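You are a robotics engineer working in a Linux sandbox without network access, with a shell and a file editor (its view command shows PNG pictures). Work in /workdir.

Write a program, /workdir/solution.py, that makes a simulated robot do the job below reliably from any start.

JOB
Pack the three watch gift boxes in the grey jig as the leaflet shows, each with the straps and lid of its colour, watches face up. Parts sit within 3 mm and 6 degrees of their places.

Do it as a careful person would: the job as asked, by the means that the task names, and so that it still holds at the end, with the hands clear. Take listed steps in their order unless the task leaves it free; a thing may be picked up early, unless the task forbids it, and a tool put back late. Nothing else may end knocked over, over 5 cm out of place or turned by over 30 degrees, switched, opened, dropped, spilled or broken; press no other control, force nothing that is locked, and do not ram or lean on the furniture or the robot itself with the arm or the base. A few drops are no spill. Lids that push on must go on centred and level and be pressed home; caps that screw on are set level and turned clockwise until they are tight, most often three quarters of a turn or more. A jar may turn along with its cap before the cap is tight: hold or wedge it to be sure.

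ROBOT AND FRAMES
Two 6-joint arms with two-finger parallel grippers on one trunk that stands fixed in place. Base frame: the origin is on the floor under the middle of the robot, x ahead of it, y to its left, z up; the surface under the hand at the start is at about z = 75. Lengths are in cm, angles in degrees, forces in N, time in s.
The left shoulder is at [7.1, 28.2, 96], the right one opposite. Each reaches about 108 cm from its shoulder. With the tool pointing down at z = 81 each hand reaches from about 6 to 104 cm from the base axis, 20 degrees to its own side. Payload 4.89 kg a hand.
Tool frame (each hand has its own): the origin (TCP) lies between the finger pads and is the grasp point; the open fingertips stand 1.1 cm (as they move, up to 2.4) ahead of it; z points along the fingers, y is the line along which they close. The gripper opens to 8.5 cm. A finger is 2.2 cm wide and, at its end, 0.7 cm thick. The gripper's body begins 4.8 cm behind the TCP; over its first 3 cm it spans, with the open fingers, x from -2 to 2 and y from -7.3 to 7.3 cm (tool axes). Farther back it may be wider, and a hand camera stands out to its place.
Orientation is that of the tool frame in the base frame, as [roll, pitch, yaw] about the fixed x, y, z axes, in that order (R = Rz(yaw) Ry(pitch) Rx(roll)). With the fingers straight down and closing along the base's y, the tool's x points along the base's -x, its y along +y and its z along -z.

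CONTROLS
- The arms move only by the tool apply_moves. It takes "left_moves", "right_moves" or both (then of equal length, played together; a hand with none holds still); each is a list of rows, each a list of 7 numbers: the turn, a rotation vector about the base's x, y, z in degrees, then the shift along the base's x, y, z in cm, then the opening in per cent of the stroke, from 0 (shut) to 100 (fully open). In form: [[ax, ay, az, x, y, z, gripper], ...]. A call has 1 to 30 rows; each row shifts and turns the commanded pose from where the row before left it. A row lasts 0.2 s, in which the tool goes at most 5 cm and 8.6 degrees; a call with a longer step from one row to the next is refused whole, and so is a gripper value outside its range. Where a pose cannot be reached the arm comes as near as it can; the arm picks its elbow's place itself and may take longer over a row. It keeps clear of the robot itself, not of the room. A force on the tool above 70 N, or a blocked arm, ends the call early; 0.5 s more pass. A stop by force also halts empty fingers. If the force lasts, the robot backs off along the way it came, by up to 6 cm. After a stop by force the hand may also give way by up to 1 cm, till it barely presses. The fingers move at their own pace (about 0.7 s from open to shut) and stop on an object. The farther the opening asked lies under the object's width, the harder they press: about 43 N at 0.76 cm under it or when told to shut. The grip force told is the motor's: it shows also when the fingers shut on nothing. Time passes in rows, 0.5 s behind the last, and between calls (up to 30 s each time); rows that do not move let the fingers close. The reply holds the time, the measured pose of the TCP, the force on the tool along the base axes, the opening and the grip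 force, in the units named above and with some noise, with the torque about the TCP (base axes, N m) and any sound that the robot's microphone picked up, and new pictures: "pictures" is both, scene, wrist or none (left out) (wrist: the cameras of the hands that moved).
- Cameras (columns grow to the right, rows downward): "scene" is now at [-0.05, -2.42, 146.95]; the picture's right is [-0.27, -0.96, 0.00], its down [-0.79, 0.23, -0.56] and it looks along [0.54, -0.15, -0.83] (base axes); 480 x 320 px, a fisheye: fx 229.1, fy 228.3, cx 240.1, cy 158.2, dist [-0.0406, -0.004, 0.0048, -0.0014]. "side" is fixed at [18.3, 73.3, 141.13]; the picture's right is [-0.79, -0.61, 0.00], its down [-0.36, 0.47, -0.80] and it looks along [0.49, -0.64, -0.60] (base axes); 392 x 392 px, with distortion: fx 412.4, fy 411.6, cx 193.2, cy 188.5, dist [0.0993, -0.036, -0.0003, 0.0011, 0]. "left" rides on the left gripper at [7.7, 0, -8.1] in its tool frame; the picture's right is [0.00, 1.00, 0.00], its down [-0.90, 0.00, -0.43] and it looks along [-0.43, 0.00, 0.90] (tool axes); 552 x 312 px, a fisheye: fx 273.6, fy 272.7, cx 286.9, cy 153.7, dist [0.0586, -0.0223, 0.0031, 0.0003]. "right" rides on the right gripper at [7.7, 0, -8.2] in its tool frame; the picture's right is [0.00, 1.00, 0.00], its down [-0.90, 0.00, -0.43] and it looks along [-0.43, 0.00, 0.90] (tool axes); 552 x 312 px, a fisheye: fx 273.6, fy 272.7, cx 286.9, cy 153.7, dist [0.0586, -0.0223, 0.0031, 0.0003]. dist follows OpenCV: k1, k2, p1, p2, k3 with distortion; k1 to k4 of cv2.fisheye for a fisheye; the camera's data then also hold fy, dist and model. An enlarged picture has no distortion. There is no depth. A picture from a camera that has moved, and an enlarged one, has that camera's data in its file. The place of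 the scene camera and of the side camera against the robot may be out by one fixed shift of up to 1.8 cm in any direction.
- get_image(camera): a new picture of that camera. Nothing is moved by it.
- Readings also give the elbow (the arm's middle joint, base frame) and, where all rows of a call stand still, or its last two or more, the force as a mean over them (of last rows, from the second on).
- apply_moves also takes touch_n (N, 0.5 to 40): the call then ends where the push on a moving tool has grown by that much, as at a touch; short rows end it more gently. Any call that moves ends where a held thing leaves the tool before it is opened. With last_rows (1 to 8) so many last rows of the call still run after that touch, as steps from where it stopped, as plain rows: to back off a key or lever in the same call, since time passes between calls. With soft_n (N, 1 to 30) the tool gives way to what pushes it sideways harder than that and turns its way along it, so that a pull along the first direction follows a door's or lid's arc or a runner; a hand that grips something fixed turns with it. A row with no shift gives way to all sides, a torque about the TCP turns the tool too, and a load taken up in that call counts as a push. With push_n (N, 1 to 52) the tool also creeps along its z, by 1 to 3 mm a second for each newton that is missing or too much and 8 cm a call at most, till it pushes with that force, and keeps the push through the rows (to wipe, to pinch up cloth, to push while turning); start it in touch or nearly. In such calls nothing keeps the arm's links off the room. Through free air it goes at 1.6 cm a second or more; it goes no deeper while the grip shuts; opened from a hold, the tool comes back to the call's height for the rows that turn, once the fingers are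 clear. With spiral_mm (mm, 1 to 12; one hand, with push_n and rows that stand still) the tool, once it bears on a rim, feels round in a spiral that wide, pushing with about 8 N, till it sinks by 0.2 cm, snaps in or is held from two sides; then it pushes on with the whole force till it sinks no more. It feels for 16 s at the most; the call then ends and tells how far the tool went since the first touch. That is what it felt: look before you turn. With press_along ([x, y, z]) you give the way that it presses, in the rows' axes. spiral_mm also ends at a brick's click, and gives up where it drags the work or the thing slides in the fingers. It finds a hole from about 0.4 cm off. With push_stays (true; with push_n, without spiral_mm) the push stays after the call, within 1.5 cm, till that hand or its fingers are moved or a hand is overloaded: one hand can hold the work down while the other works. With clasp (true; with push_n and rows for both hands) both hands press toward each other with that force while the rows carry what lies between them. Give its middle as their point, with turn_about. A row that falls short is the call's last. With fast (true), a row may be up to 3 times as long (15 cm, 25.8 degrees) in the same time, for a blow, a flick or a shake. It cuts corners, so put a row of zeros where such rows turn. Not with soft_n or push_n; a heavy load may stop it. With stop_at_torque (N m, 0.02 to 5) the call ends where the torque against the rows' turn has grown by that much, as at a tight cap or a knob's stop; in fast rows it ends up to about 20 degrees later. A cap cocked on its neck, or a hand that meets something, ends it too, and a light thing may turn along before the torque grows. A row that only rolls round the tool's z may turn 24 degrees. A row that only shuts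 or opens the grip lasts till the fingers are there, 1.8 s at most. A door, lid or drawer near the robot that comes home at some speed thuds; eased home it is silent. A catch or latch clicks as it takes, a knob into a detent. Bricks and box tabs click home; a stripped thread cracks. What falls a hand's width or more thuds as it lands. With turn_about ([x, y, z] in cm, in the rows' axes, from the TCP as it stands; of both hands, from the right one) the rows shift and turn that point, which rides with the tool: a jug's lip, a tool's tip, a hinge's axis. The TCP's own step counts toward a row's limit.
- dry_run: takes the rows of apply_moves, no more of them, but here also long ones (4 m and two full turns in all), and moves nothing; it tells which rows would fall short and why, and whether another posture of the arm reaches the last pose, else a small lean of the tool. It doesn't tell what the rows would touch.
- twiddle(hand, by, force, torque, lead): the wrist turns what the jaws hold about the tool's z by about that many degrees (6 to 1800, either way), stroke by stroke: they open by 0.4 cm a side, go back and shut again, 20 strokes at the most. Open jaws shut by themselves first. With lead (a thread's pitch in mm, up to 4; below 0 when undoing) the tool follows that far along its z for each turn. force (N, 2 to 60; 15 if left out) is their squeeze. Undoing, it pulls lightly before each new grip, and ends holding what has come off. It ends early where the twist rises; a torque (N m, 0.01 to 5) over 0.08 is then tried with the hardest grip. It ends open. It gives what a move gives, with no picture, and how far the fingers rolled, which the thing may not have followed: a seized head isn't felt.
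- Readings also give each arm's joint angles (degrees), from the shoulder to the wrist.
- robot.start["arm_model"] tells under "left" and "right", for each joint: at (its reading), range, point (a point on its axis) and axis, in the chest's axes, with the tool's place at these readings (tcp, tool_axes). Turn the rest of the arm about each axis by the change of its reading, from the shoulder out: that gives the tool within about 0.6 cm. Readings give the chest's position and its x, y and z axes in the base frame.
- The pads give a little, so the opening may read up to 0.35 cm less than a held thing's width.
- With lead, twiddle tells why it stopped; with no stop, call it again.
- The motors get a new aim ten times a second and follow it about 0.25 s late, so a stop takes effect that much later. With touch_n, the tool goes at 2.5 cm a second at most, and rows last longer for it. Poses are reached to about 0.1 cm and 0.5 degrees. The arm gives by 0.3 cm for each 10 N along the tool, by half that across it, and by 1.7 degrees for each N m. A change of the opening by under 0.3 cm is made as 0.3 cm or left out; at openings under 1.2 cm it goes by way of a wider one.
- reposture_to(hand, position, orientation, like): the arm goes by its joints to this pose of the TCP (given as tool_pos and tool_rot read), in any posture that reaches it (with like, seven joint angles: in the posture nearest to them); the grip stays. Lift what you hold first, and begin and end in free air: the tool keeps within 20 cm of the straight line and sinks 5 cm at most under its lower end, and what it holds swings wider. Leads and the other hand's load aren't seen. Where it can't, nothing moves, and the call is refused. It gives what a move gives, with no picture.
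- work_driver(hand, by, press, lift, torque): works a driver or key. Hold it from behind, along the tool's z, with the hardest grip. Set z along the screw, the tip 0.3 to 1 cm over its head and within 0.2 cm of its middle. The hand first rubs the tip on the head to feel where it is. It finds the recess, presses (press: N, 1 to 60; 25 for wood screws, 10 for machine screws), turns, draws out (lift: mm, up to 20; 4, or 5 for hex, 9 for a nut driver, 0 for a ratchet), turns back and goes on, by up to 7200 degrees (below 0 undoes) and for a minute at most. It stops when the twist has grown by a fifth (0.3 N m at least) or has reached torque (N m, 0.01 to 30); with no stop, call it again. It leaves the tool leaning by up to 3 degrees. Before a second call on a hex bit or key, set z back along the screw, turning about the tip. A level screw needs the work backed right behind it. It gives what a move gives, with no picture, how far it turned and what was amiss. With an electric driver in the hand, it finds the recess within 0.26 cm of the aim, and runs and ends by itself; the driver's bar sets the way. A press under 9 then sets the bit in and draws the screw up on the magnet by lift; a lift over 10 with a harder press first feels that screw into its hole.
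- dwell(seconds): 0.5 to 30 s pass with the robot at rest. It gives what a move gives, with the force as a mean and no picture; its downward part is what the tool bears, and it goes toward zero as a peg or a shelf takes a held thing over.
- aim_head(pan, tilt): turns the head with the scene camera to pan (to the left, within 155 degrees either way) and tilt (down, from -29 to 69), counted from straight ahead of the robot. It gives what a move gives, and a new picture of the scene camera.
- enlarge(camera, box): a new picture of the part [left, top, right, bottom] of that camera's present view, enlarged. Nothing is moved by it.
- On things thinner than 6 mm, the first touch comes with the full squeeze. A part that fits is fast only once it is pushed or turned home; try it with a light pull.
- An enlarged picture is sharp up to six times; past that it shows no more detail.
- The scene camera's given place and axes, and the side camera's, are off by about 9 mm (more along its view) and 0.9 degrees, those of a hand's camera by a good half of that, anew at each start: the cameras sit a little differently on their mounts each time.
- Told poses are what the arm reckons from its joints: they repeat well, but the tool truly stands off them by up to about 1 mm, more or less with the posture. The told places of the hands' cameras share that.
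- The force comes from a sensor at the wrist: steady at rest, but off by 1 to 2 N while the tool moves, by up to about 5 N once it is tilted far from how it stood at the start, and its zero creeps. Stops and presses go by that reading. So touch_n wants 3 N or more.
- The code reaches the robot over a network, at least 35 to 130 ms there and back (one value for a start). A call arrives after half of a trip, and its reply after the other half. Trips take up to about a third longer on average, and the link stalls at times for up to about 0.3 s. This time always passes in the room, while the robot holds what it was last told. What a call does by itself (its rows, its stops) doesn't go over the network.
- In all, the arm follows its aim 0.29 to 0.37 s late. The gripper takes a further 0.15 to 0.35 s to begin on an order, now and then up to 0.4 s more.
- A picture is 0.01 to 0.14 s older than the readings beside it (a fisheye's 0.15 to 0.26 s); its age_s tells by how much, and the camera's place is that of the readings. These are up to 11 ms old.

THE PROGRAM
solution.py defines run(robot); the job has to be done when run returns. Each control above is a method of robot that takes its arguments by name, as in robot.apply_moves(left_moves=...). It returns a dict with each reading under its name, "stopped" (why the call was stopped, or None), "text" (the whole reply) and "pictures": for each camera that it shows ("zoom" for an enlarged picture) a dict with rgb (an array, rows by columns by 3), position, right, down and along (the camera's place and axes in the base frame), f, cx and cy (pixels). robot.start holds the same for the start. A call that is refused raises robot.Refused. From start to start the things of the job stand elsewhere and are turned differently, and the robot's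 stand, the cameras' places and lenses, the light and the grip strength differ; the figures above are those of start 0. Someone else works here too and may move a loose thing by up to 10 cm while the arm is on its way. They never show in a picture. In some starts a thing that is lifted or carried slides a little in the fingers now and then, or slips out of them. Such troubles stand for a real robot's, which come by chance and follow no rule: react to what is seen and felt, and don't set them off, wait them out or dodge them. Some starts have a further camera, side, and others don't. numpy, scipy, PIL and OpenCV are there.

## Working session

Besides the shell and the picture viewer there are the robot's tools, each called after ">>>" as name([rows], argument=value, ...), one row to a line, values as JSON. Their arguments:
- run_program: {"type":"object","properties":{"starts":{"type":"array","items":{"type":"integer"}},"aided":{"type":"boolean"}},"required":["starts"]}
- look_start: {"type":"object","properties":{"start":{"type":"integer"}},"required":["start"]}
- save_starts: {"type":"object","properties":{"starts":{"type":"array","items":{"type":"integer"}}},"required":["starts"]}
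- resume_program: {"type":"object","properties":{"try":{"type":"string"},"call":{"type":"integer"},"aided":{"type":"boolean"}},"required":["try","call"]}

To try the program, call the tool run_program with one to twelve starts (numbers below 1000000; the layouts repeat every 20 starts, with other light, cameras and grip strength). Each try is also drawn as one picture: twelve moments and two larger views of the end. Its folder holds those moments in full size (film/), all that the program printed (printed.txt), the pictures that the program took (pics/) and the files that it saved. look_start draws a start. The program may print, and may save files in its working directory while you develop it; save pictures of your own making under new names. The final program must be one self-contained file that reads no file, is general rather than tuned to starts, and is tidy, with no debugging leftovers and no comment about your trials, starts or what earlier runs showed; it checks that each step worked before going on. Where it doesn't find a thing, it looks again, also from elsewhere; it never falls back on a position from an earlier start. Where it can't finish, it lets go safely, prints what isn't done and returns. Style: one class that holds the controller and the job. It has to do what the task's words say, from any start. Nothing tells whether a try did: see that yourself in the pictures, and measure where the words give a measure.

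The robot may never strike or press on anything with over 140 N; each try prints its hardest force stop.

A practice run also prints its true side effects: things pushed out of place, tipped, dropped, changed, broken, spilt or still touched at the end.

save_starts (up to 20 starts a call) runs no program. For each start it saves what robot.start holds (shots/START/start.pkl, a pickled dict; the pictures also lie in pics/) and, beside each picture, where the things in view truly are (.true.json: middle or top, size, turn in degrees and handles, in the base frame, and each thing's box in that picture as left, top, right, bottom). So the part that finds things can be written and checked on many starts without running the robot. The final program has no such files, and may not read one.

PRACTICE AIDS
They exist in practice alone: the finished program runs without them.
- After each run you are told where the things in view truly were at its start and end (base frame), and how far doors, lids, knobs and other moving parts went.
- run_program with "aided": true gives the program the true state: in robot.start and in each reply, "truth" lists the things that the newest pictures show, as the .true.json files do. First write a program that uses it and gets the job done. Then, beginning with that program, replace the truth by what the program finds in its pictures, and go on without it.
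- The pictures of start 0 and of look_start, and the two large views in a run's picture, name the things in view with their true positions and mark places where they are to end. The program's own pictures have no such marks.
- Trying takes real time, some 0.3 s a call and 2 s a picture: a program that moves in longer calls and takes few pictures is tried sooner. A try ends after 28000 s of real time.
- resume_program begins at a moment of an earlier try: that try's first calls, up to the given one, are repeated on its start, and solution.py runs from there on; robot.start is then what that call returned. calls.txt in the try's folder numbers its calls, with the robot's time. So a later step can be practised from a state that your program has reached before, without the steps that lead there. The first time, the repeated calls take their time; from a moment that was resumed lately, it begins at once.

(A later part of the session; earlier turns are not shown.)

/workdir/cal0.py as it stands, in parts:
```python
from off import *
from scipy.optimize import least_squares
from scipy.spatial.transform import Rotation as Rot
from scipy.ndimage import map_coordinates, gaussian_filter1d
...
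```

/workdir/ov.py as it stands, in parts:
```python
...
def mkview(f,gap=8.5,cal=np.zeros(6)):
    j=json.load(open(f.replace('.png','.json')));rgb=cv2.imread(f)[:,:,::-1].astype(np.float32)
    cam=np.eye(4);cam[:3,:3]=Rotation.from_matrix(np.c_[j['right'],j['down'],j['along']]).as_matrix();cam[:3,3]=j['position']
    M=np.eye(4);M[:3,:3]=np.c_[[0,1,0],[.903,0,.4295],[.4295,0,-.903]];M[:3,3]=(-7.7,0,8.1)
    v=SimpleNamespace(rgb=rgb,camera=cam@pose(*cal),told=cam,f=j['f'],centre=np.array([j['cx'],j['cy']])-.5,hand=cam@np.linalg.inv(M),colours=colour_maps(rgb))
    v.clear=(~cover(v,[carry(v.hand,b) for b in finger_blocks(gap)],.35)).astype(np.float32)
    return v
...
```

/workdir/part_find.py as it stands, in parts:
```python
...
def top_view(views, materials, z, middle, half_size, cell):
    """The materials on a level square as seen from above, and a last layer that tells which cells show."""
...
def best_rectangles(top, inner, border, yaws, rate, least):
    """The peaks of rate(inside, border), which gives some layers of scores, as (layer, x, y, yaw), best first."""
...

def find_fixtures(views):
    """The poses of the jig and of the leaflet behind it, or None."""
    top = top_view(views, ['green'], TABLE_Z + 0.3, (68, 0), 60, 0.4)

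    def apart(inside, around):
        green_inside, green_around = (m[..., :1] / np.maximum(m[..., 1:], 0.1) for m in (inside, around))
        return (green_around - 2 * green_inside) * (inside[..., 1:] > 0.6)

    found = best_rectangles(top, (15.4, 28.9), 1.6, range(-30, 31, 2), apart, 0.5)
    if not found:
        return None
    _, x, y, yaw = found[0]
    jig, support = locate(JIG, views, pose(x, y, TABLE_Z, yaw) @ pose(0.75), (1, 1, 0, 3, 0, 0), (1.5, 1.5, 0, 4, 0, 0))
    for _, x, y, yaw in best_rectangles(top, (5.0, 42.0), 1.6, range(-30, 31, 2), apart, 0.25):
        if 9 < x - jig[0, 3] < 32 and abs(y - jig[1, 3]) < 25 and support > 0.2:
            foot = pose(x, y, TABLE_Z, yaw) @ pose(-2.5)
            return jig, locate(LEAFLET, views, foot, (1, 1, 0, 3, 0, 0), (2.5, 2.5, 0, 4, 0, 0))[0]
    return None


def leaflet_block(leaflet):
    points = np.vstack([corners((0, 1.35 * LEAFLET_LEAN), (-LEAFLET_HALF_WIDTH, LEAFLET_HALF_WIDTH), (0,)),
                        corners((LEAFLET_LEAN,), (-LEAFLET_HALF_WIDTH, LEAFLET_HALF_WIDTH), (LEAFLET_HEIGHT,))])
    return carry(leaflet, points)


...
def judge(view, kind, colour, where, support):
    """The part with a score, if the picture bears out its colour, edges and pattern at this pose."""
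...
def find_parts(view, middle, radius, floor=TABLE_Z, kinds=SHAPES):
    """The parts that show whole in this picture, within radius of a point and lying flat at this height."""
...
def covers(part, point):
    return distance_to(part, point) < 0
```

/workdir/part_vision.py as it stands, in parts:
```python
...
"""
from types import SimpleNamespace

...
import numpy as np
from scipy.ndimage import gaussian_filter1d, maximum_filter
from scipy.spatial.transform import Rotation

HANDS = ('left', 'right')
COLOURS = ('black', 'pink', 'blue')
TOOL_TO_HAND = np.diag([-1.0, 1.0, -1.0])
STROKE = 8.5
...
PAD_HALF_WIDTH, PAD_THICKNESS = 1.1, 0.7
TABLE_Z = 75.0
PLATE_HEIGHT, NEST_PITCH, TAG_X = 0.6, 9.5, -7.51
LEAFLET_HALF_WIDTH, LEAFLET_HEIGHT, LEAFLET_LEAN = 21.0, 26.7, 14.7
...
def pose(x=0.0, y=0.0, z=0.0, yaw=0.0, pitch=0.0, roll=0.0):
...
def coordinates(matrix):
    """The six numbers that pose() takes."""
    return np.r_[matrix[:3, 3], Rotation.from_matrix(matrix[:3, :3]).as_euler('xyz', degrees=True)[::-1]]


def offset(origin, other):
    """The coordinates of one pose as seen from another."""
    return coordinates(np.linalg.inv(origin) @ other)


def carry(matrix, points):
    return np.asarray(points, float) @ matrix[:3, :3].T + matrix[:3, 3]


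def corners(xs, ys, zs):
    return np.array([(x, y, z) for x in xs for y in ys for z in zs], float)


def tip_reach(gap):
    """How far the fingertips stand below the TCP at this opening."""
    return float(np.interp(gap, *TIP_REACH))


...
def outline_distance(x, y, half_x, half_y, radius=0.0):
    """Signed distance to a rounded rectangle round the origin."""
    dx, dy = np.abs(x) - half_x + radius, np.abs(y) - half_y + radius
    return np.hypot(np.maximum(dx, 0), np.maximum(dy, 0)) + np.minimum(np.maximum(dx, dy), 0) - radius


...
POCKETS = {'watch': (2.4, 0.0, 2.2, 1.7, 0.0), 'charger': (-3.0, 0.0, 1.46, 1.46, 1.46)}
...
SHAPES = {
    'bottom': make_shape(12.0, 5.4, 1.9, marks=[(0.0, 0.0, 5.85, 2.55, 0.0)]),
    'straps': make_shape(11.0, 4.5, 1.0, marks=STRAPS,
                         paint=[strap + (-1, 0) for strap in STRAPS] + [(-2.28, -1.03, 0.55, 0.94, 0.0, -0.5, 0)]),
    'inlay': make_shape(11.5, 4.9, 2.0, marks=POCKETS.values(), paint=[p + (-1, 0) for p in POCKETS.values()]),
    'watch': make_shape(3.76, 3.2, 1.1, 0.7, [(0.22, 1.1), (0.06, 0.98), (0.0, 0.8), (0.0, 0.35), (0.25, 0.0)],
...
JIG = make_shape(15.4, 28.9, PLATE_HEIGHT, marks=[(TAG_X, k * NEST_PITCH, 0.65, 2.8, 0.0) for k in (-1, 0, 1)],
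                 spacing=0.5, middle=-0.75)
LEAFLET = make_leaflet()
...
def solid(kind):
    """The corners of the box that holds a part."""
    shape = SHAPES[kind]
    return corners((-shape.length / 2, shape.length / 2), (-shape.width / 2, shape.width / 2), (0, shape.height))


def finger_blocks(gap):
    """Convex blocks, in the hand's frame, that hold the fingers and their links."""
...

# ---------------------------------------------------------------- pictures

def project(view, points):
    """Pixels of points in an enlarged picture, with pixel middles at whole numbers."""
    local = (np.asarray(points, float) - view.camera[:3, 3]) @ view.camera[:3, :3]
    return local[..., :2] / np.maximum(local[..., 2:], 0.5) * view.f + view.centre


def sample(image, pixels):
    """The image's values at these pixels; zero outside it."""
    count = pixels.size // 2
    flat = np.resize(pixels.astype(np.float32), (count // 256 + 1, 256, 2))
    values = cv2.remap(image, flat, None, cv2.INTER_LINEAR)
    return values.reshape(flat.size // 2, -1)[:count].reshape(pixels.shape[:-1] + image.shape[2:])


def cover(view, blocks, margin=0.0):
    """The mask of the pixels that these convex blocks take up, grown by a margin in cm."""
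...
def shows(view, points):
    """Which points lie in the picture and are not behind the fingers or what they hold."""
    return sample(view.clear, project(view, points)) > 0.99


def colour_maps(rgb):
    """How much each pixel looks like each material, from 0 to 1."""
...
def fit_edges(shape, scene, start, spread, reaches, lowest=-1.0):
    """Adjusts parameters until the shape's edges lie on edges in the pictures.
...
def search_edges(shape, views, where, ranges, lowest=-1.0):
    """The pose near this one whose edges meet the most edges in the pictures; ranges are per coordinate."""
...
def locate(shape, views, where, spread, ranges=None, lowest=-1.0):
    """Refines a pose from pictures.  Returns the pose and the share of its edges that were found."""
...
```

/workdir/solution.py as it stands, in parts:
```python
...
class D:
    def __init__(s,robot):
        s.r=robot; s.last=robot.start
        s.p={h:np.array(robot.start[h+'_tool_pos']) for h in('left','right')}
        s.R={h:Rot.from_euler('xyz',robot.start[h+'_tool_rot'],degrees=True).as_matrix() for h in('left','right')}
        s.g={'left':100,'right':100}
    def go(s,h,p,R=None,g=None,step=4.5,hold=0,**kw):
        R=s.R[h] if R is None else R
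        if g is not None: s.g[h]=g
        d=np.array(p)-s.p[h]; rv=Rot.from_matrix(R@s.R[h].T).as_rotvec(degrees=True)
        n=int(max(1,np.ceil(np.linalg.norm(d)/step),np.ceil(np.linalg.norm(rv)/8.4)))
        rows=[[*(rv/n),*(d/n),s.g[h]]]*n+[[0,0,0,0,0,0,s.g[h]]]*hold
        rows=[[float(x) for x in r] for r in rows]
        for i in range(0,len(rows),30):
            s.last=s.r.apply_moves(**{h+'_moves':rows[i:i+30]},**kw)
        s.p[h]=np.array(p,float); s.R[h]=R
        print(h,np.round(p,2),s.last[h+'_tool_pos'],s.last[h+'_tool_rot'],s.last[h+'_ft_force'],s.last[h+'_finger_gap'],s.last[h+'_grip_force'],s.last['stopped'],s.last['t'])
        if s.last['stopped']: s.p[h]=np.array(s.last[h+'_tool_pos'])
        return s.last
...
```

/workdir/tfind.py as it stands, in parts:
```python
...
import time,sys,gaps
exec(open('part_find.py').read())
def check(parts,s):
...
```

View /workdir/v.png

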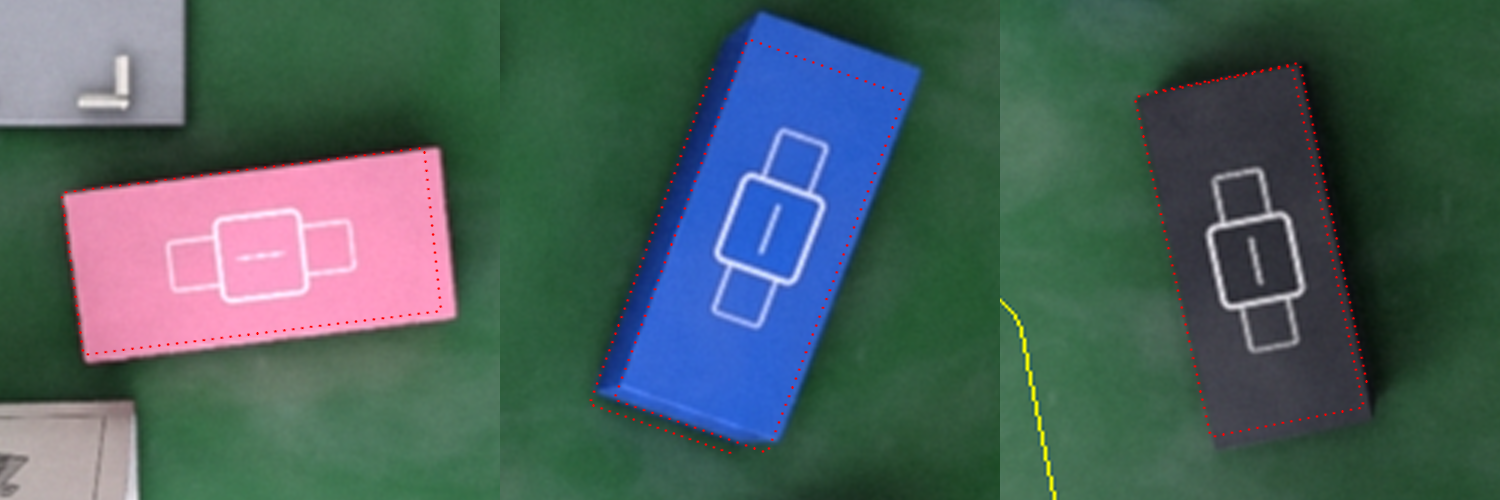

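```bash
cd /workdir
python3 - <<'E'
s=open('part_find.py').read()
s=s.replace("@ pose(0.75), (1, 1, 0, 3, 0, 0), (1.5, 1.5, 0, 4, 0, 0))","@ pose(0.75), (1, 1, 0, 3, 0, 0), (1.5, 1.5, 0, 4, 0, 0))")
a=s.index('def find_fixtures(');b=s.index('def leaflet_block(')
s=s[:a]+'''def find_fixtures(views):
    """The rough poses of the jig and of the leaflet behind it, or None."""
    top = top_view(views, ['green'], TABLE_Z + 0.3, (68, 0), 60, 0.4)

    def apart(inside, around):
        green_inside, green_around = (m[..., :1] / np.maximum(m[..., 1:], 0.1) for m in (inside, around))
        return (green_around - 2 * green_inside) * (inside[..., 1:] > 0.6)

    for _, x, y, yaw in best_rectangles(top, (15.4, 28.9), 2.0, range(-30, 31, 2), apart, 0.4)[:1]:
        jig = pose(x, y, TABLE_Z, yaw) @ pose(PLATE_SHIFT)
        for _, x, y, yaw in best_rectangles(top, (5.0, 42.0), 1.6, range(-30, 31, 2), apart, 0.2):
            if 9 < x - jig[0, 3] < 32 and abs(y - jig[1, 3]) < 25:
                return jig, pose(x, y, TABLE_Z, yaw) @ pose(-2.5)
    return None


'''+s[b:]
open('part_find.py','w').write(s)
s=open('part_vision.py').read()
s=s.replace("PLATE_HEIGHT, NEST_PITCH, TAG_X = 0.6, 9.5, -7.51","PLATE_HEIGHT, PLATE_SHIFT, NEST_PITCH, TAG_X = 0.6, 0.75, 9.5, -7.51").replace("middle=-0.75","middle=-PLATE_SHIFT")
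s=s.replace("from scipy.spatial.transform","from scipy.optimize import least_squares\nfrom scipy.spatial.transform")
open('part_vision.py','w').write(s)
E
cat > part_ctrl.py <<'E'


# ---------------------------------------------------------------- the arms

ARM_BASE_X, ARM_BASE_Y, SHOULDER_Z = 6.0, 42.0, 96.0
ARM_LENGTH, WRIST_HEIGHT, WRIST_BACK, WRIST_ASIDE = 81.4, 24.2, 10.0, 13.4
SIDE = {'left': 1, 'right': -1}


def wrap(angle):
    return (angle + 180) % 360 - 180


def arm_heading(hand, where):
    """The yaw of the plane in which the arm bends when its hand is at this pose."""
    x, y = carry(where, (0, 0, WRIST_HEIGHT))[:2] - (ARM_BASE_X, SIDE[hand] * ARM_BASE_Y)
    return np.degrees(np.arctan2(y, x) + SIDE[hand] * np.arcsin(min(WRIST_ASIDE / np.hypot(x, y), 1)))


def stretch(hand, where):
    """The share of the arm's length that this pose takes."""
    plane = pose(ARM_BASE_X, SIDE[hand] * ARM_BASE_Y, SHOULDER_Z, arm_heading(hand, where))
    local = np.linalg.inv(plane) @ where
    wrist, up = carry(local, (0, 0, WRIST_HEIGHT))[[0, 2]], local[[0, 2], 2]
    return np.linalg.norm(wrist + WRIST_BACK * np.array([-up[1], up[0]]) / np.linalg.norm(up)) / ARM_LENGTH


def unwound(hand, where):
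    """The pose's coordinates, with the yaw that the wrist can turn to without winding up."""
    values, heading = coordinates(where), arm_heading(hand, where)
    values[3] = heading + wrap(values[3] - heading)
    return values


def reachable(hand, where):
    return stretch(hand, where) < 0.988 and abs(unwound(hand, where)[3] - arm_heading(hand, where)) < 171


def raised(where, height):
    return pose(z=height) @ where


def hand_points(gap):
    """Points on the outside of the fingers, the gripper, its camera and the wrist, in the hand's frame."""
    inner, tip = gap / 2, -tip_reach(gap)
    parts = [corners((-half_x, half_x), np.linspace(-half_y, half_y, 9), (z,))
             for half_x, half_y, z in ((1.1, inner + 0.8, tip), (1.6, inner + 2.4, tip + 3.6), (2.2, inner + 3.2, 4.5))]
    parts.append(corners(np.linspace(-10.5, -4.5, 5), (-2.6, 0, 2.6), (5.5, 11)))
    angles = np.radians(np.arange(0, 360, 20))
    parts += [np.c_[radius * np.cos(angles), radius * np.sin(angles), np.full(len(angles), z)]
              for radius, z in ((4.2, 7.5), (5.0, 14), (6.0, 19), (6.0, 26))]
    return np.vstack(parts)


# ---------------------------------------------------------------- the job

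# seat: the height of the packed part over the jig's plate.  rim: that of what lies under the fingertips then.
# depth: how far the fingertips reach down the part's side.  on: the part that takes it.  along: its place there.
STEPS = {
    'bottom': SimpleNamespace(seat=0.0, rim=0.55, depth=1.15, on=None, along=0.0, coloured=True, turns=(0, 180)),
    'straps': SimpleNamespace(seat=0.15, rim=1.9, depth=0.45, on='bottom', along=0.0, coloured=True, turns=(0,)),
    'inlay': SimpleNamespace(seat=1.15, rim=1.9, depth=0.95, on='bottom', along=0.0, coloured=False, turns=(0,)),
    'watch': SimpleNamespace(seat=2.65, rim=3.15, depth=0.7, on='inlay', along=POCKETS['watch'][0], coloured=False,
                             turns=(0,)),
    'charger': SimpleNamespace(seat=2.65, rim=3.15, depth=0.55, on='inlay', along=POCKETS['charger'][0], coloured=False,
                               turns=range(0, 360, 15)),
    'lid': SimpleNamespace(seat=1.9, rim=1.9, depth=1.4, on='inlay', along=0.0, coloured=True, turns=(0, 180)),
}
SQUEEZE = 0.2
TOUCH = 4.0
HOVER = 7.0
ATTEMPTS = 8


class Packer:
    """Drives the two arms and packs the boxes."""

    def __init__(self, robot):
        self.robot = robot
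        self.reading = robot.start
        self.opening = {hand: STROKE for hand in HANDS}
        self.lens = {hand: robot.start['pictures'][hand] for hand in HANDS}
        self.mount = {hand: np.linalg.inv(self.where(hand)) @ self.camera_of(self.lens[hand]) for hand in HANDS}
        self.correction = {hand: np.eye(4) for hand in HANDS}
        self.jig = {}
        self.leaflet = None
        self.floor = TABLE_Z
        self.active = None
        self.held = None
        self.loose = []
        self.nests = []

    # ------------------------------------------------------------ moving

    def where(self, hand):
        matrix = pose(*self.reading[hand + '_tool_pos'], *self.reading[hand + '_tool_rot'][::-1])
        matrix[:3, :3] = matrix[:3, :3] @ TOOL_TO_HAND
        return matrix

    def move(self, hand, goals, speed=4.5, rest=0, **options):
        """Goes straight from goal to goal, at most speed cm a row.  False if something stopped the arm."""
        track = [unwound(hand, self.where(hand))]
        for goal in goals:
            start, change = track[-1], unwound(hand, goal) - track[-1]
            count = int(np.ceil(max(np.linalg.norm(change[:3]) / speed, np.abs(change[3:]).sum() / 8.0, 0.5)))
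            paces = np.array([0.4] + [1.0] * count + [0.4] if count > 1 and speed > 1 else [1.0] * count)
            track += [start + change * part for part in np.cumsum(paces) / paces.sum()]
        poses = [pose(*values) for values in track + track[-1:] * rest]
        rows = [[*Rotation.from_matrix(b[:3, :3] @ a[:3, :3].T).as_rotvec(degrees=True), *(b[:3, 3] - a[:3, 3]),
                 100 * self.opening[hand] / STROKE] for a, b in zip(poses, poses[1:])]
        for first in range(0, len(rows), 30):
            self.reading = self.robot.apply_moves(**{hand + '_moves': np.round(rows[first:first + 30], 5).tolist()},
                                                  **options)
            if self.reading['stopped']:
                if 'as much as was asked' not in self.reading['stopped']: print('   STOP', self.reading['stopped'], self.reading[hand + '_tool_pos'], self.reading[hand + '_finger_gap'], self.reading[hand + '_grip_force'], self.reading['t'])  #DBG
                return False
        return np.linalg.norm(self.where(hand)[:3, 3] - poses[-1][:3, 3]) < 0.6

    def settle(self, hand, goal):
        """Takes out what is left of the way to a pose that has just been moved to."""
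        for _ in range(3):
            miss = offset(goal, self.where(hand))
            if np.hypot(*miss[:2]) < 0.025 and np.abs(miss[3:]).max() < 0.25:
                break
            if not self.move(hand, [goal], rest=1):
                return False
        return True

    def set_opening(self, hand, gap):
        self.opening[hand] = min(gap, STROKE)
        row = [0, 0, 0, 0, 0, 0, 100 * self.opening[hand] / STROKE]
        self.reading = self.robot.apply_moves(**{hand + '_moves': [row] * 3})

    def leaflet_gap(self, where, gap, load=()):
        """How far the hand at this pose, and the points of its load, stay off the leaflet."""
        if self.leaflet is None:
            return np.inf
        points = np.vstack([hand_points(gap), np.reshape(load, (-1, 3))])
        x, y, z = carry(np.linalg.inv(self.leaflet) @ where, points).T
        front = (z * LEAFLET_LEAN - x * LEAFLET_HEIGHT) / np.hypot(LEAFLET_LEAN, LEAFLET_HEIGHT)
        return np.max([front, np.abs(y) - LEAFLET_HALF_WIDTH, z - LEAFLET_HEIGHT], 0).min()

    def load_points(self):
        return carry(self.held.grip, SHAPES[self.held.kind].points[::4]) if self.held else np.zeros((0, 3))

    def travel_height(self, hand):
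        """The lowest height of the TCP at which the hand and its load pass over all the parts."""
        tops = [SHAPES['lid'].height] + [where[2, 3] + SHAPES[kind].height
                                         for nest in self.nests for kind, where in nest.packed.items()]
        hanging = max([tip_reach(self.opening[hand]) + 0.5, *-self.load_points()[:, 2]])
        return self.floor + max(tops) + hanging + 1.8

    def travel(self, hand, goal):
        """Goes up, across and down to a pose, round the leaflet if that is in the way."""
        self.take_turn(hand)
        start, end = unwound(hand, self.where(hand)), unwound(hand, goal)
        up, over = start.copy(), end.copy()
        up[2] = over[2] = max(start[2], end[2], self.travel_height(hand))
        gaps = [self.leaflet_gap(pose(*values), self.opening[hand], self.load_points())
                for values in np.linspace(up, over, 30)]
        stops = [up, over, end]
        if min(gaps) < min(gaps[0] - 0.2, gaps[-1] - 0.2, 2.5):
            safe = carry(self.leaflet, corners((-13,), (-30, 30), (0,)))[:, 0].min()
            stops[1:1] = [np.r_[min(values[0], safe), values[1:]] for values in (up, over)]
        stops = [b for a, b in zip([start] + stops, stops) if np.abs(b - a).max() > 0.02] or [end]
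        return self.move(hand, [pose(*values) for values in stops], speed=3.5 if self.held else 4.8, rest=2)

    def take_turn(self, hand):
        """Gets the other arm out of the way before this one works."""
        if self.active not in (None, hand):
            self.park(self.active)
        self.active = hand

    def park(self, hand):
        self.active = hand
        self.travel(hand, pose(48, SIDE[hand] * 48, max(98, self.where(hand)[2, 3])))
        self.active = None

    # ------------------------------------------------------------ looking

    @staticmethod
    def camera_of(picture):
        matrix = pose(*picture['position'])
        matrix[:3, :3] = Rotation.from_matrix(np.c_[picture['right'], picture['down'], picture['along']]).as_matrix()
        return matrix

    def look(self, hand, points=None):
        """An enlarged picture from the hand's camera: of the square that holds these points, or the largest."""
        lens = self.lens[hand]
        height, width = lens['rgb'].shape[:2]
        middle, half = np.array([lens['cx'], height / 2]), height / 2
        if points is not None:
            local = carry(np.linalg.inv(self.where(hand) @ self.mount[hand] @ self.correction[hand]), points)
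            aside = np.linalg.norm(local[:, :2], axis=1, keepdims=True) + 1e-9
            angle = np.arctan2(aside, local[:, 2:])
            pixels = local[:, :2] / aside * angle * (1 + lens['dist'][0] * angle ** 2) * lens['f'] + (lens['cx'], lens['cy'])
            middle, half = (pixels.min(0) + pixels.max(0)) / 2, np.clip(np.ptp(pixels, axis=0).max() / 2 + 8, 50, half)
        middle = np.clip(middle, half, (width - half, height - half))
        picture = self.robot.enlarge(camera=hand, box=[int(v) for v in (*(middle - half), *(middle + half))])
        picture = picture['pictures']['zoom']
        rgb, told = np.asarray(picture['rgb'], np.float32), self.camera_of(picture)
        view = SimpleNamespace(rgb=rgb, colours=colour_maps(rgb), told=told, f=picture['f'], name=hand,
                               centre=np.array([picture['cx'], picture['cy']]) - 0.5,
                               hand=told @ np.linalg.inv(self.mount[hand]), gap=self.reading[hand + '_finger_gap'])
        self.register(view)
        self.dbg_view(view)  #DBG
        return view

    def register(self, view):
        """Gives a picture its corrected camera and marks what the fingers and the leaflet hide."""
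        view.camera = view.told @ self.correction[view.name]
        fingers = [carry(view.hand, block) for block in finger_blocks(view.gap)]
        calibrated = not np.allclose(self.correction[view.name], np.eye(4))
        hidden = cover(view, fingers, 0.12 if calibrated else 0.6)
        if self.leaflet is not None and calibrated:
            block = leaflet_block(self.leaflet)
            if (carry(np.linalg.inv(view.camera), block)[:, 2] > 2).all():
                hidden |= cover(view, [block])
        hidden[:3] = hidden[-3:] = hidden[:, :3] = hidden[:, -3:] = True
        view.clear = (~hidden).astype(np.float32)

    def hand_for(self, point):
        if self.active and abs(point[1]) < 8 and stretch(self.active, pose(point[0], point[1], 86)) < 0.9:
            return self.active
        return 'left' if point[1] > 0 else 'right'

    def look_down_at(self, point, height, yaw=0.0):
        """A wide picture of the table round a point, from this height or, near the leaflet, from higher up."""
        hand = self.hand_for(point)
        goal = pose(point[0], point[1], height, yaw) @ pose(5.5 - 0.14 * (height + 9 - self.floor), pitch=12)
        while self.leaflet_gap(goal, STROKE) < 3 or stretch(hand, goal) > 0.975:
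            goal = pose(x=-1) @ goal
        self.opening[hand] = STROKE
        self.travel(hand, goal)
        return self.look(hand)

    def note_parts(self, view, middle=None, radius=30):
        """Brings the list of loose parts up to date with a picture, and returns those that it shows."""
        if middle is None:
            middle = carry(view.hand, (4, 0, 0))[:2]
        found = [part for part in find_parts(view, middle, radius, self.floor) if self.on_table(part.pose[:3, 3])]
        for part in found:
            part.distance = np.linalg.norm(view.camera[:3, 3] - part.pose[:3, 3])
        self.loose = [old for old in self.loose if not any(covers(part, old.pose[:3, 3]) for part in found)] + found
        return found

    def on_table(self, point):
        """Whether a place is neither on the jig nor under the leaflet."""
        x, y, _ = carry(np.linalg.inv(self.jig[self.active or HANDS[0]]), point)
        behind, aside, _ = carry(np.linalg.inv(self.leaflet), point)
        return outline_distance(x + PLATE_SHIFT, y, JIG.length / 2, JIG.width / 2) > 0 and (
            behind < 0 or abs(aside) > LEAFLET_HALF_WIDTH)

    # ------------------------------------------------------------ getting to know the table

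    def survey(self):
        """Finds the jig and the leaflet, calibrates both cameras on the jig and lists the loose parts."""
        for hand in HANDS:
            self.move(hand, [raised(self.where(hand), max(106 - self.where(hand)[2, 3], 0.1))])
        self.park('right')
        views, fixtures = [], None
        for shift in (0, 10):
            for side in (1, -1):
                for x, y in ((42, 48), (62, 48), (82, 48), (82, 17), (62, 17), (42, 17)):
                    views.append(self.look_down_at((x + shift, side * (y - shift / 2)), 106))
            fixtures = find_fixtures(views)
            if fixtures:
                break
        if not fixtures:
            raise RuntimeError('the jig and the leaflet were not found')
        jig, self.leaflet = fixtures
        print('fixtures', coordinates(jig).round(1), coordinates(self.leaflet).round(1))  #DBG
        for hand in HANDS[::-1]:
            jig_views = self.calibrate(hand, jig)
        self.floor = np.mean([self.jig[hand][2, 3] for hand in HANDS])
        self.read_tags(jig_views)
        rough, self.leaflet = self.leaflet, None
        for view in views:
            self.register(view)
        self.leaflet = locate(LEAFLET, views + jig_views, raised(rough, self.floor - rough[2, 3]),
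                              (1, 1, 0, 3, 0, 0), (3, 3, 0, 4, 0, 0))[0]
        for view in views + jig_views[:1]:
            self.register(view)
            self.note_parts(view)
        print('leaflet', coordinates(self.leaflet).round(1), len(self.loose), [(p.kind[:3], p.colour, *p.pose[:2, 3].round(1).tolist()) for p in self.loose])  #DBG

    def calibrate(self, hand, jig):
        """Finds the camera's true place on the hand and the jig's exact pose, as this arm reckons it."""
        above = jig @ pose(-2, 0, 20)
        self.opening[hand] = STROKE
        views = []
        for goal in (above, above @ pose(yaw=85), above @ pose(yaw=-85),
                     jig @ pose(0, -NEST_PITCH, 10), jig @ pose(0, NEST_PITCH, 10)):
            self.travel(hand, goal)
            views.append(self.look(hand))
        jig = raised(jig, self.feel_plate(hand, jig) - PLATE_HEIGHT - jig[2, 3])

        plate = corners((-8, 7), (-14, 14), (PLATE_HEIGHT,))
        apparent = []
        for view in views[:3]:
            guess = search_edges(JIG, [view], jig, np.array([3.5, 3.5, 3, 4, 0, 0]))
            guess = locate(JIG, [view], guess, (1, 1, 1, 2, 1, 1), (1, 1, 1, 1.5, 0, 0))[0]
            apparent.append(carry(np.linalg.inv(view.camera) @ guess, plate))

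        def split(values):
            return pose(*values[:6]), jig @ pose(values[6], values[7], 0, values[8])

        def misses(values):
            correction, where = split(values)
            return np.concatenate([(carry(view.told @ correction, points) - carry(where, plate)).ravel()
                                   for view, points in zip(views, apparent)] + [0.05 * values[:6]])

        def scene(values):
            correction, where = split(values)
            return [(SimpleNamespace(**{**vars(view), 'camera': view.told @ correction}), where) for view in views]

        values = least_squares(misses, np.zeros(9), loss='soft_l1', f_scale=0.2).x
        values, support = fit_edges(JIG, scene, values, np.ones(9), (0.3, 0.15, 0.08, 0.05, 0.04))
        print('calibration', hand, values.round(2), round(support, 2), coordinates(split(values)[1]).round(2))  #DBG
        if support < 0.3:
            raise RuntimeError('the %s camera could not be calibrated on the jig' % hand)
        self.correction[hand], self.jig[hand] = split(values)
        for view in views:
            self.register(view)
        return views

    def feel_plate(self, hand, jig):
        """The height of the jig's plate, by a light touch."""
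        self.opening[hand] = 3.0
        touch = jig @ pose(z=PLATE_HEIGHT + tip_reach(3.0))
        self.travel(hand, raised(touch, 4))
        self.move(hand, [raised(touch, 0.6)], speed=0.3, touch_n=TOUCH)
        if self.move(hand, [raised(touch, -2)], speed=0.1, touch_n=TOUCH):
            raise RuntimeError('the jig was not where it seemed to be')
        height = self.where(hand)[2, 3] - tip_reach(self.reading[hand + '_finger_gap'])
        self.move(hand, [raised(touch, 5)])
        return height

    def read_tags(self, views):
        """Gives each nest the colour of its tag."""
        places = (NEST_PITCH, 0.0, -NEST_PITCH)
        tags = np.stack([corners(TAG_X + np.linspace(-0.3, 0.3, 4), y + np.linspace(-2, 2, 9), (PLATE_HEIGHT,))
                         for y in places])
        amounts = sum(np.stack([sample(view.colours[colour], project(view, carry(self.jig[view.name], tags))).mean(1)
                                for colour in COLOURS], 1) for view in views)
        order = max(permutations(range(3)), key=lambda order: amounts[range(3), order].sum())
        self.nests = [SimpleNamespace(colour=COLOURS[k], place=pose(0, y, PLATE_HEIGHT), packed={})
                      for k, y in zip(order, places)]

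    def find(self, kind, colour):
        """A loose part of this kind; looks over the table again if none is known."""
        def known():
            return [part for part in self.loose if part.kind == kind and part.colour == colour]

        if not known():
            middle = self.jig[HANDS[0]][:2, 3]
            places = [middle + (x, y) for x in (-20, -3, 14, 28) for y in (-50, -30, -10, 10, 30, 50)]
            places = [point for point in places if point[0] < self.leaflet[0, 3]
                      or abs(point[1] - self.leaflet[1, 3]) > LEAFLET_HALF_WIDTH]
            for yaw in (0, 35):
                left = list(places)
                while left and not known():
                    here = self.where(self.active or HANDS[0])[:2, 3]
                    point = left.pop(int(np.argmin([np.linalg.norm(point - here) for point in left])))
                    self.note_parts(self.look_down_at(point, 96, -yaw * np.sign(point[1])))
        return min(known(), key=lambda part: getattr(part, 'failures', 0), default=None)

    # ------------------------------------------------------------ picking

    def plan_grasp(self, hand, part, view=None, refused=()):
        """The best way to take a part so that it can also be packed; with a picture, the fingers' room counts."""
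        shape, step = SHAPES[part.kind], STEPS[part.kind]
        room = self.finger_room(view, part) if view else lambda where, gap: 1.0
        nest = self.jig[hand] @ pose(z=PLATE_HEIGHT + step.seat)
        options = []
        for turn in range(0, 360, 15 if part.kind == 'charger' else 180):
            for shift in (0, -1, 1, -2, 2, -3, 3) if shape.length > 5 else (0,):
                for lean in (0, -6, 6, -12, 12, -18, 18, -24, 24):
                    tip = tip_reach(shape.width - SQUEEZE)
                    lift = PAD_HALF_WIDTH * abs(np.sin(np.radians(lean)))
                    local = pose(shift, 0, shape.height - step.depth + lift, turn, lean) @ pose(z=tip)
                    where = part.pose @ local
                    poses = where, raised(where, HOVER)
                    if (turn, shift, lean) in refused or not all(reachable(hand, p) for p in poses):
                        continue
                    packing = min(abs(coordinates(nest @ pose(yaw=t) @ local)[3]) for t in step.turns)
                    tight = max(stretch(hand, p) for p in poses) - 0.965
                    for margin in (0.55, 0.3):
                        gap = shape.width + 2 * margin
                        cost = (abs(coordinates(where)[3]) / 90 + packing / 180 + 0.8 * abs(shift) + 0.3 * abs(lean)
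                                + 150 * max(tight, 0) + 4 * (0.55 - margin) + 15 * max(0.45 - room(where, gap), 0)
                                + 10 * max(1.5 - self.leaflet_gap(where, gap), 0) ** 2)
                        options.append(SimpleNamespace(cost=cost, pose=where, gap=gap, key=(turn, shift, lean)))
                    if tight < 0 and self.leaflet_gap(where, shape.width + 1) > 1.5:
                        break
        options = [option for option in options if self.leaflet_gap(option.pose, option.gap) > 0.3]
        return min(options, key=lambda option: option.cost, default=None)

    def finger_room(self, view, part):
        """A function that tells how much bare table the picture shows round the fingertips of a grasp."""
        own = cover(view, [carry(part.pose, SHAPES[part.kind].points)], 0.15)
        free = np.maximum(view.colours['green'], own | (view.clear < 1)).astype(np.float32)
        top = top_view([SimpleNamespace(**{**vars(view), 'colours': {'free': free}})], ['free'], self.floor,
                       part.pose[:2, 3], 9, 0.1)
        blocked = cv2.blur((1 - top.layers[..., 0]) * top.layers[..., 1], (3, 3)) > 0.6
        distance = distance_transform_edt(~blocked) - distance_transform_edt(blocked) if blocked.any() else None

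        def room(where, gap):
            if distance is None:
                return 1.0
            ys = gap / 2 + np.array([0, 0.4, PAD_THICKNESS + 0.2])
            tips = carry(where, corners(np.linspace(-1, 1, 5) * PAD_HALF_WIDTH, np.r_[ys, -ys], (-tip_reach(gap),)))
            cells = np.clip(np.rint((tips[:, :2] - top.points[0, 0, :2]) / top.cell).astype(int), 0, len(blocked) - 1)
            return max(distance[cells[:, 0], cells[:, 1]].min() * top.cell, -0.5)

        return room

    def look_at_part(self, hand, part):
        """Looks at a loose part from where the hand is.  Returns the picture and the part as it lies now, if it does."""
        shape = SHAPES[part.kind]
        view = self.look(hand, carry(part.pose, corners(np.array([-1, 1]) * (shape.length / 2 + 2),
                                                        np.array([-1, 1]) * (shape.width / 2 + 3), (0, shape.height))))
        self.loose = [other for other in self.loose if other is not part]
        found = [other for other in self.note_parts(view, part.pose[:2, 3], 10)
                 if (other.kind, other.colour) == (part.kind, part.colour)]
        return view, min(found, key=lambda other: np.linalg.norm(other.pose[:2, 3] - part.pose[:2, 3]), default=None)

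    def pick(self, part):
        """Takes a part and lifts it.  False if it was gone or could not be held."""
        shape, refused = SHAPES[part.kind], []
        choices = sorted(HANDS, key=lambda hand: hand != self.hand_for(part.pose[:2, 3]))
        hand, grasp = next(((h, g) for h in choices for g in [self.plan_grasp(h, part)] if g), (None, None))
        for _ in range(6):
            if grasp is None:
                return False
            self.opening[hand] = shape.width + 2.0
            self.travel(hand, raised(grasp.pose, HOVER))
            place = part.pose[:2, 3]
            view, part = self.look_at_part(hand, part)
            if part is None:
                print('   part not there')  #DBG
                self.note_parts(self.look_down_at(place, 96))
                return False
            if part.kind == 'charger':
                part.pose = pose(*part.pose[:3, 3])
            grasp = self.plan_grasp(hand, part, view, refused)
            if grasp is None:
                return False
            print('   seen', hand, coordinates(part.pose).round(2)[:4], round(part.support, 2), round(part.match, 2), 'grasp', grasp.key, round(grasp.gap, 1), round(grasp.cost, 1))  #DBG
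            change = offset(view.hand, raised(grasp.pose, HOVER))
            if np.linalg.norm(change[:3]) > 3.5 or np.abs(change[3:]).max() > 25:
                continue
            self.opening[hand] = grasp.gap
            lowest = self.floor + SHAPES['lid'].height + tip_reach(grasp.gap) + 0.6
            above = raised(grasp.pose, max(lowest - grasp.pose[2, 3], STEPS[part.kind].depth + 0.8))
            self.move(hand, [above], rest=2)
            if not self.still_there(hand, part):
                continue
            if not self.move(hand, [grasp.pose], speed=0.35, touch_n=TOUCH + 1):
                refused.append(grasp.key)
                self.move(hand, [raised(grasp.pose, HOVER)])
                continue
            if self.grip(hand, part):
                return True
            self.set_opening(hand, grasp.gap + 0.5)
            self.move(hand, [raised(grasp.pose, HOVER)])
        return False

    def still_there(self, hand, part):
        shape = SHAPES[part.kind]
        view = self.look(hand, carry(part.pose, solid(part.kind)))
        where, support = locate(shape, [view], part.pose, (0.2, 0.2, 0.1, 2 * (part.kind != 'charger'), 0, 0),
                                (0.4, 0.4, 0, 0, 0, 0))
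        change = offset(part.pose, where)
        print('   still', change.round(2)[:4], round(support, 2))  #DBG
        return support > 0.5 * part.support and np.abs(change[:2]).max() < 0.2 and abs(change[3]) < 4

    def grip(self, hand, part):
        """Closes the fingers on a part and notes how it sits in them."""
        shape = SHAPES[part.kind]
        self.set_opening(hand, shape.width - SQUEEZE)
        view = self.look(hand, carry(part.pose, solid(part.kind)))
        where, support = locate(shape, [view], part.pose, (0.2, 0.2, 0, 3 * (part.kind != 'charger'), 0, 0),
                                (0.4, 0.4, 0, 4 * (part.kind != 'charger'), 0, 0))
        grip = np.linalg.inv(view.hand) @ where
        print('   grip', self.reading[hand + '_finger_gap'], self.reading[hand + '_grip_force'], coordinates(grip).round(2), round(support, 2), self.reading[hand + '_ft_force'])  #DBG
        if self.reading[hand + '_grip_force'] < 3 or support < 0.25:
            return False
        self.held = SimpleNamespace(kind=part.kind, colour=part.colour, grip=grip, first_grip=grip, first_fit=None)
        self.held.first_fit = self.fit_held(view)[0]
        self.loose = [other for other in self.loose if other is not part]
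        return self.move(hand, [raised(self.where(hand), 1.0)], speed=0.5)

    def fit_held(self, view):
        """The held part's pose in the hand, all six coordinates fitted, and the share of its edges found."""
        kind = self.held.kind
        where, support = locate(SHAPES[kind], [view], view.hand @ self.held.grip,
                                (0.5, 0.2, 0.4, 3 * (kind != 'charger'), 5, 1), (0.8, 0, 0.6, 0, 7, 0))
        return np.linalg.inv(view.hand) @ where, support

    # ------------------------------------------------------------ packing

    def base_of(self, hand, nest, kind):
        """The pose of the part, or of the nest, that takes this kind of part."""
        on = STEPS[kind].on
        return self.jig[hand] @ (nest.packed[on] if on else nest.place)

    def seat_of(self, hand, nest, kind, base=None):
        """Where a part of this kind belongs."""
        x, y, _, yaw, _, _ = coordinates(self.base_of(hand, nest, kind) if base is None else base)
        return pose(x, y, self.jig[hand][2, 3] + PLATE_HEIGHT + STEPS[kind].seat, yaw) @ pose(STEPS[kind].along)

    def hand_pose_for(self, hand, seat):
        """The hand's pose that puts the held part in its seat, turned the handiest of the ways it may lie."""
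        poses = [seat @ pose(yaw=turn) @ np.linalg.inv(self.held.grip) for turn in STEPS[self.held.kind].turns]
        return min(poses, key=lambda where: abs(coordinates(where)[3]) + 1000 * (not reachable(hand, where)))

    def aim(self, hand, nest):
        """From just over the nest, measures the held part and what takes it.  Returns the seat, or None."""
        kind = self.held.kind
        shape, on = SHAPES[kind], STEPS[kind].on
        seat = self.seat_of(hand, nest, kind)
        goal = self.hand_pose_for(hand, seat)
        ahead = carry(np.linalg.inv(goal), seat[:3, 3])[0]
        goal = goal @ pose(np.clip(ahead + 2.7, 0, 5) if shape.length > 5 and on else 0)
        if not self.travel(hand, raised(goal, self.travel_height(hand) + 0.2 - goal[2, 3])):
            return None
        base = self.base_of(hand, nest, kind)
        wanted = [carry(self.where(hand) @ self.held.grip, solid(kind)), carry(base, solid(on or kind))]
        view = self.look(hand, np.vstack(wanted))
        fit, support = self.fit_held(view)
        slide = offset(self.held.first_fit, fit)
        print('   held', slide.round(2), round(support, 2), 'first', offset(self.held.first_grip, self.held.first_fit).round(2), self.reading[hand + '_grip_force'])  #DBG
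        if support < 0.25:
            return None
        if np.abs(slide[:3]).max() > 0.06 or np.abs(slide[3:]).max() > (0.6 if shape.length > 5 else 2.5):
            self.held.grip = self.held.first_grip @ np.linalg.inv(self.held.first_fit) @ fit
        else:
            self.held.grip = self.held.first_grip
        if on:
            view.clear *= ~cover(view, [carry(view.hand @ self.held.grip, shape.points)], 0.1)
            found, support = locate(SHAPES[on], [view], base, (0.1, 0.1, 0, 0.15, 0, 0), (0.3, 0.3, 0, 0, 0, 0),
                                    SHAPES[on].height - 0.1)
            print('   base', offset(base, found).round(2)[[0, 1, 3]], round(support, 2))  #DBG
            if support > 0.3:
                base = found
        return self.seat_of(hand, nest, kind, base)

    def put_in(self, hand, nest):
        """Lowers the held part into its place, feeling round a little if it catches, and lets go."""
        kind = self.held.kind
        step = STEPS[kind]
        plate = self.jig[hand][2, 3] + PLATE_HEIGHT
        entry = max([0.6] + [where[2, 3] - PLATE_HEIGHT + SHAPES[other].height for other, where in nest.packed.items()
                             if other == step.on or kind == 'lid']) - step.seat
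        for dx, dy in ((0, 0), (0, 0), (0.08, 0), (-0.08, 0), (0, 0.08), (0, -0.08), (0.08, 0.08), (-0.08, -0.08)):
            seat = self.aim(hand, nest)
            if seat is None:
                return False
            goal = self.hand_pose_for(hand, seat @ pose(dx, dy))
            tips = carry(goal, np.vstack(finger_blocks(self.opening[hand])))[:, 2].min()
            short = max(plate + step.rim + 0.08 - tips, 0)
            above = raised(goal, entry + 0.3)
            if not (self.move(hand, [above], speed=1.5, rest=1) and self.settle(hand, above)):
                continue
            self.move(hand, [raised(goal, short or -0.2)], speed=0.15, touch_n=TOUCH)
            left = self.where(hand)[2, 3] - goal[2, 3]
            print('   down', offset(goal, self.where(hand)).round(2), 'short', round(short, 2), bool(self.reading['stopped']), self.reading[hand + '_ft_force'], self.reading[hand + '_grip_force'])  #DBG
            if left < short + 0.15:
                self.release(hand)
                return True
            self.move(hand, [above], speed=0.5)
        return False

    def release(self, hand):
        self.set_opening(hand, SHAPES[self.held.kind].width + 0.9)
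        self.held = None
        self.move(hand, [raised(self.where(hand), 2.5)], speed=0.9)

    def inspect(self, hand, nest, kind):
        """Measures a part that has been put in.  Returns it, or None if it isn't there, and whether it sits right."""
        shape, step = SHAPES[kind], STEPS[kind]
        seat = self.seat_of(hand, nest, kind)
        facing = 180 * (abs(offset(seat, self.where(hand))[3]) > 120)
        self.opening[hand] = 7.0
        views = []
        for aside in (0,) if shape.length > 5 else (-3, 3):
            self.travel(hand, seat @ pose(yaw=facing) @ pose(0, aside, shape.height + HOVER))
            views.append(self.look(hand, carry(seat @ np.diag([1.2, 1.4, 1, 1]), solid(kind))))
        turning = kind != 'charger'
        where, support = locate(shape, views, seat, (0.3, 0.3, 0.3, 3 * turning, 4, 4), (0.7, 0.7, 0.5, 5 * turning, 0, 0),
                                max(step.rim - step.seat, 0.1))
        part = judge(views[0], kind, nest.colour if step.coloured else None, where, support)
        miss = offset(seat, where)
        print('   inspect', miss.round(2), round(support, 2), part and round(part.match, 2))  #DBG
        tilt = 1.5 if shape.length > 5 else 5
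        return part, bool(part and np.abs(miss[:3]).max() < 0.2 and abs(miss[3]) < 4 and np.abs(miss[4:]).max() < tilt)

    def pack(self, nest, kind):
        """Gets one part into its place.  False if that can't be done."""
        colour = nest.colour if STEPS[kind].coloured else None
        for _ in range(ATTEMPTS):
            print(kind, nest.colour, self.reading['t'])  #DBG
            part = self.find(kind, colour)
            if part is None:
                return False
            if not self.pick(part):
                if self.held:
                    return False
                continue
            hand = self.active
            if not self.put_in(hand, nest):
                return False
            part, seated = self.inspect(hand, nest, kind)
            if not part:
                return False
            nest.packed[kind] = np.linalg.inv(self.jig[hand]) @ part.pose
            return True
        return False

    def run(self):
        try:
            self.survey()
            for kind in STEPS:
                for nest in self.nests:
                    if not self.pack(nest, kind):
                        raise RuntimeError('the %s of the %s box could not be packed' % (kind, nest.colour))
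            print('All three boxes are packed.')
        except (RuntimeError, self.robot.Refused) as trouble:
            print('Not done:', trouble)
        if self.active:
            self.park(self.active)

    def dbg_view(self, view):  #DBG
        import pickle  #DBG
        self.dbg_n = getattr(self, 'dbg_n', 0) + 1  #DBG
        print('   [v%d]' % self.dbg_n, end='')  #DBG
        with open('views.pkl', 'ab') as f:  #DBG
            pickle.dump(dict(n=self.dbg_n, view={k: v for k, v in vars(view).items() if k not in ('rgb', 'colours', 'clear')}, held=self.held, jig=self.jig, leaflet=self.leaflet, nests=self.nests, correction=self.correction, loose=self.loose, t=self.reading['t']), f)  #DBG


def run(robot):
    Packer(robot).run()
E
sed -i 's/^from types import SimpleNamespace/from itertools import permutations\nfrom types import SimpleNamespace/; s/import gaussian_filter1d, maximum_filter/import distance_transform_edt, gaussian_filter1d, maximum_filter/' part_vision.py
cat > build.py <<'E'
import sys
s=''.join(open(f'/workdir/part_{n}.py').read() for n in('vision','find','ctrl'))
if 'dbg' not in sys.argv:
    s='\n'.join(l for l in s.split('\n') if '#DBG' not in l)
    while '\n\n\n\n' in s: s=s.replace('\n\n\n\n','\n\n\n')
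open('/workdir/solution.py','w').write(s); compile(s,'solution.py','exec')
E
python3 build.py dbg
```

```text
(no output)
```

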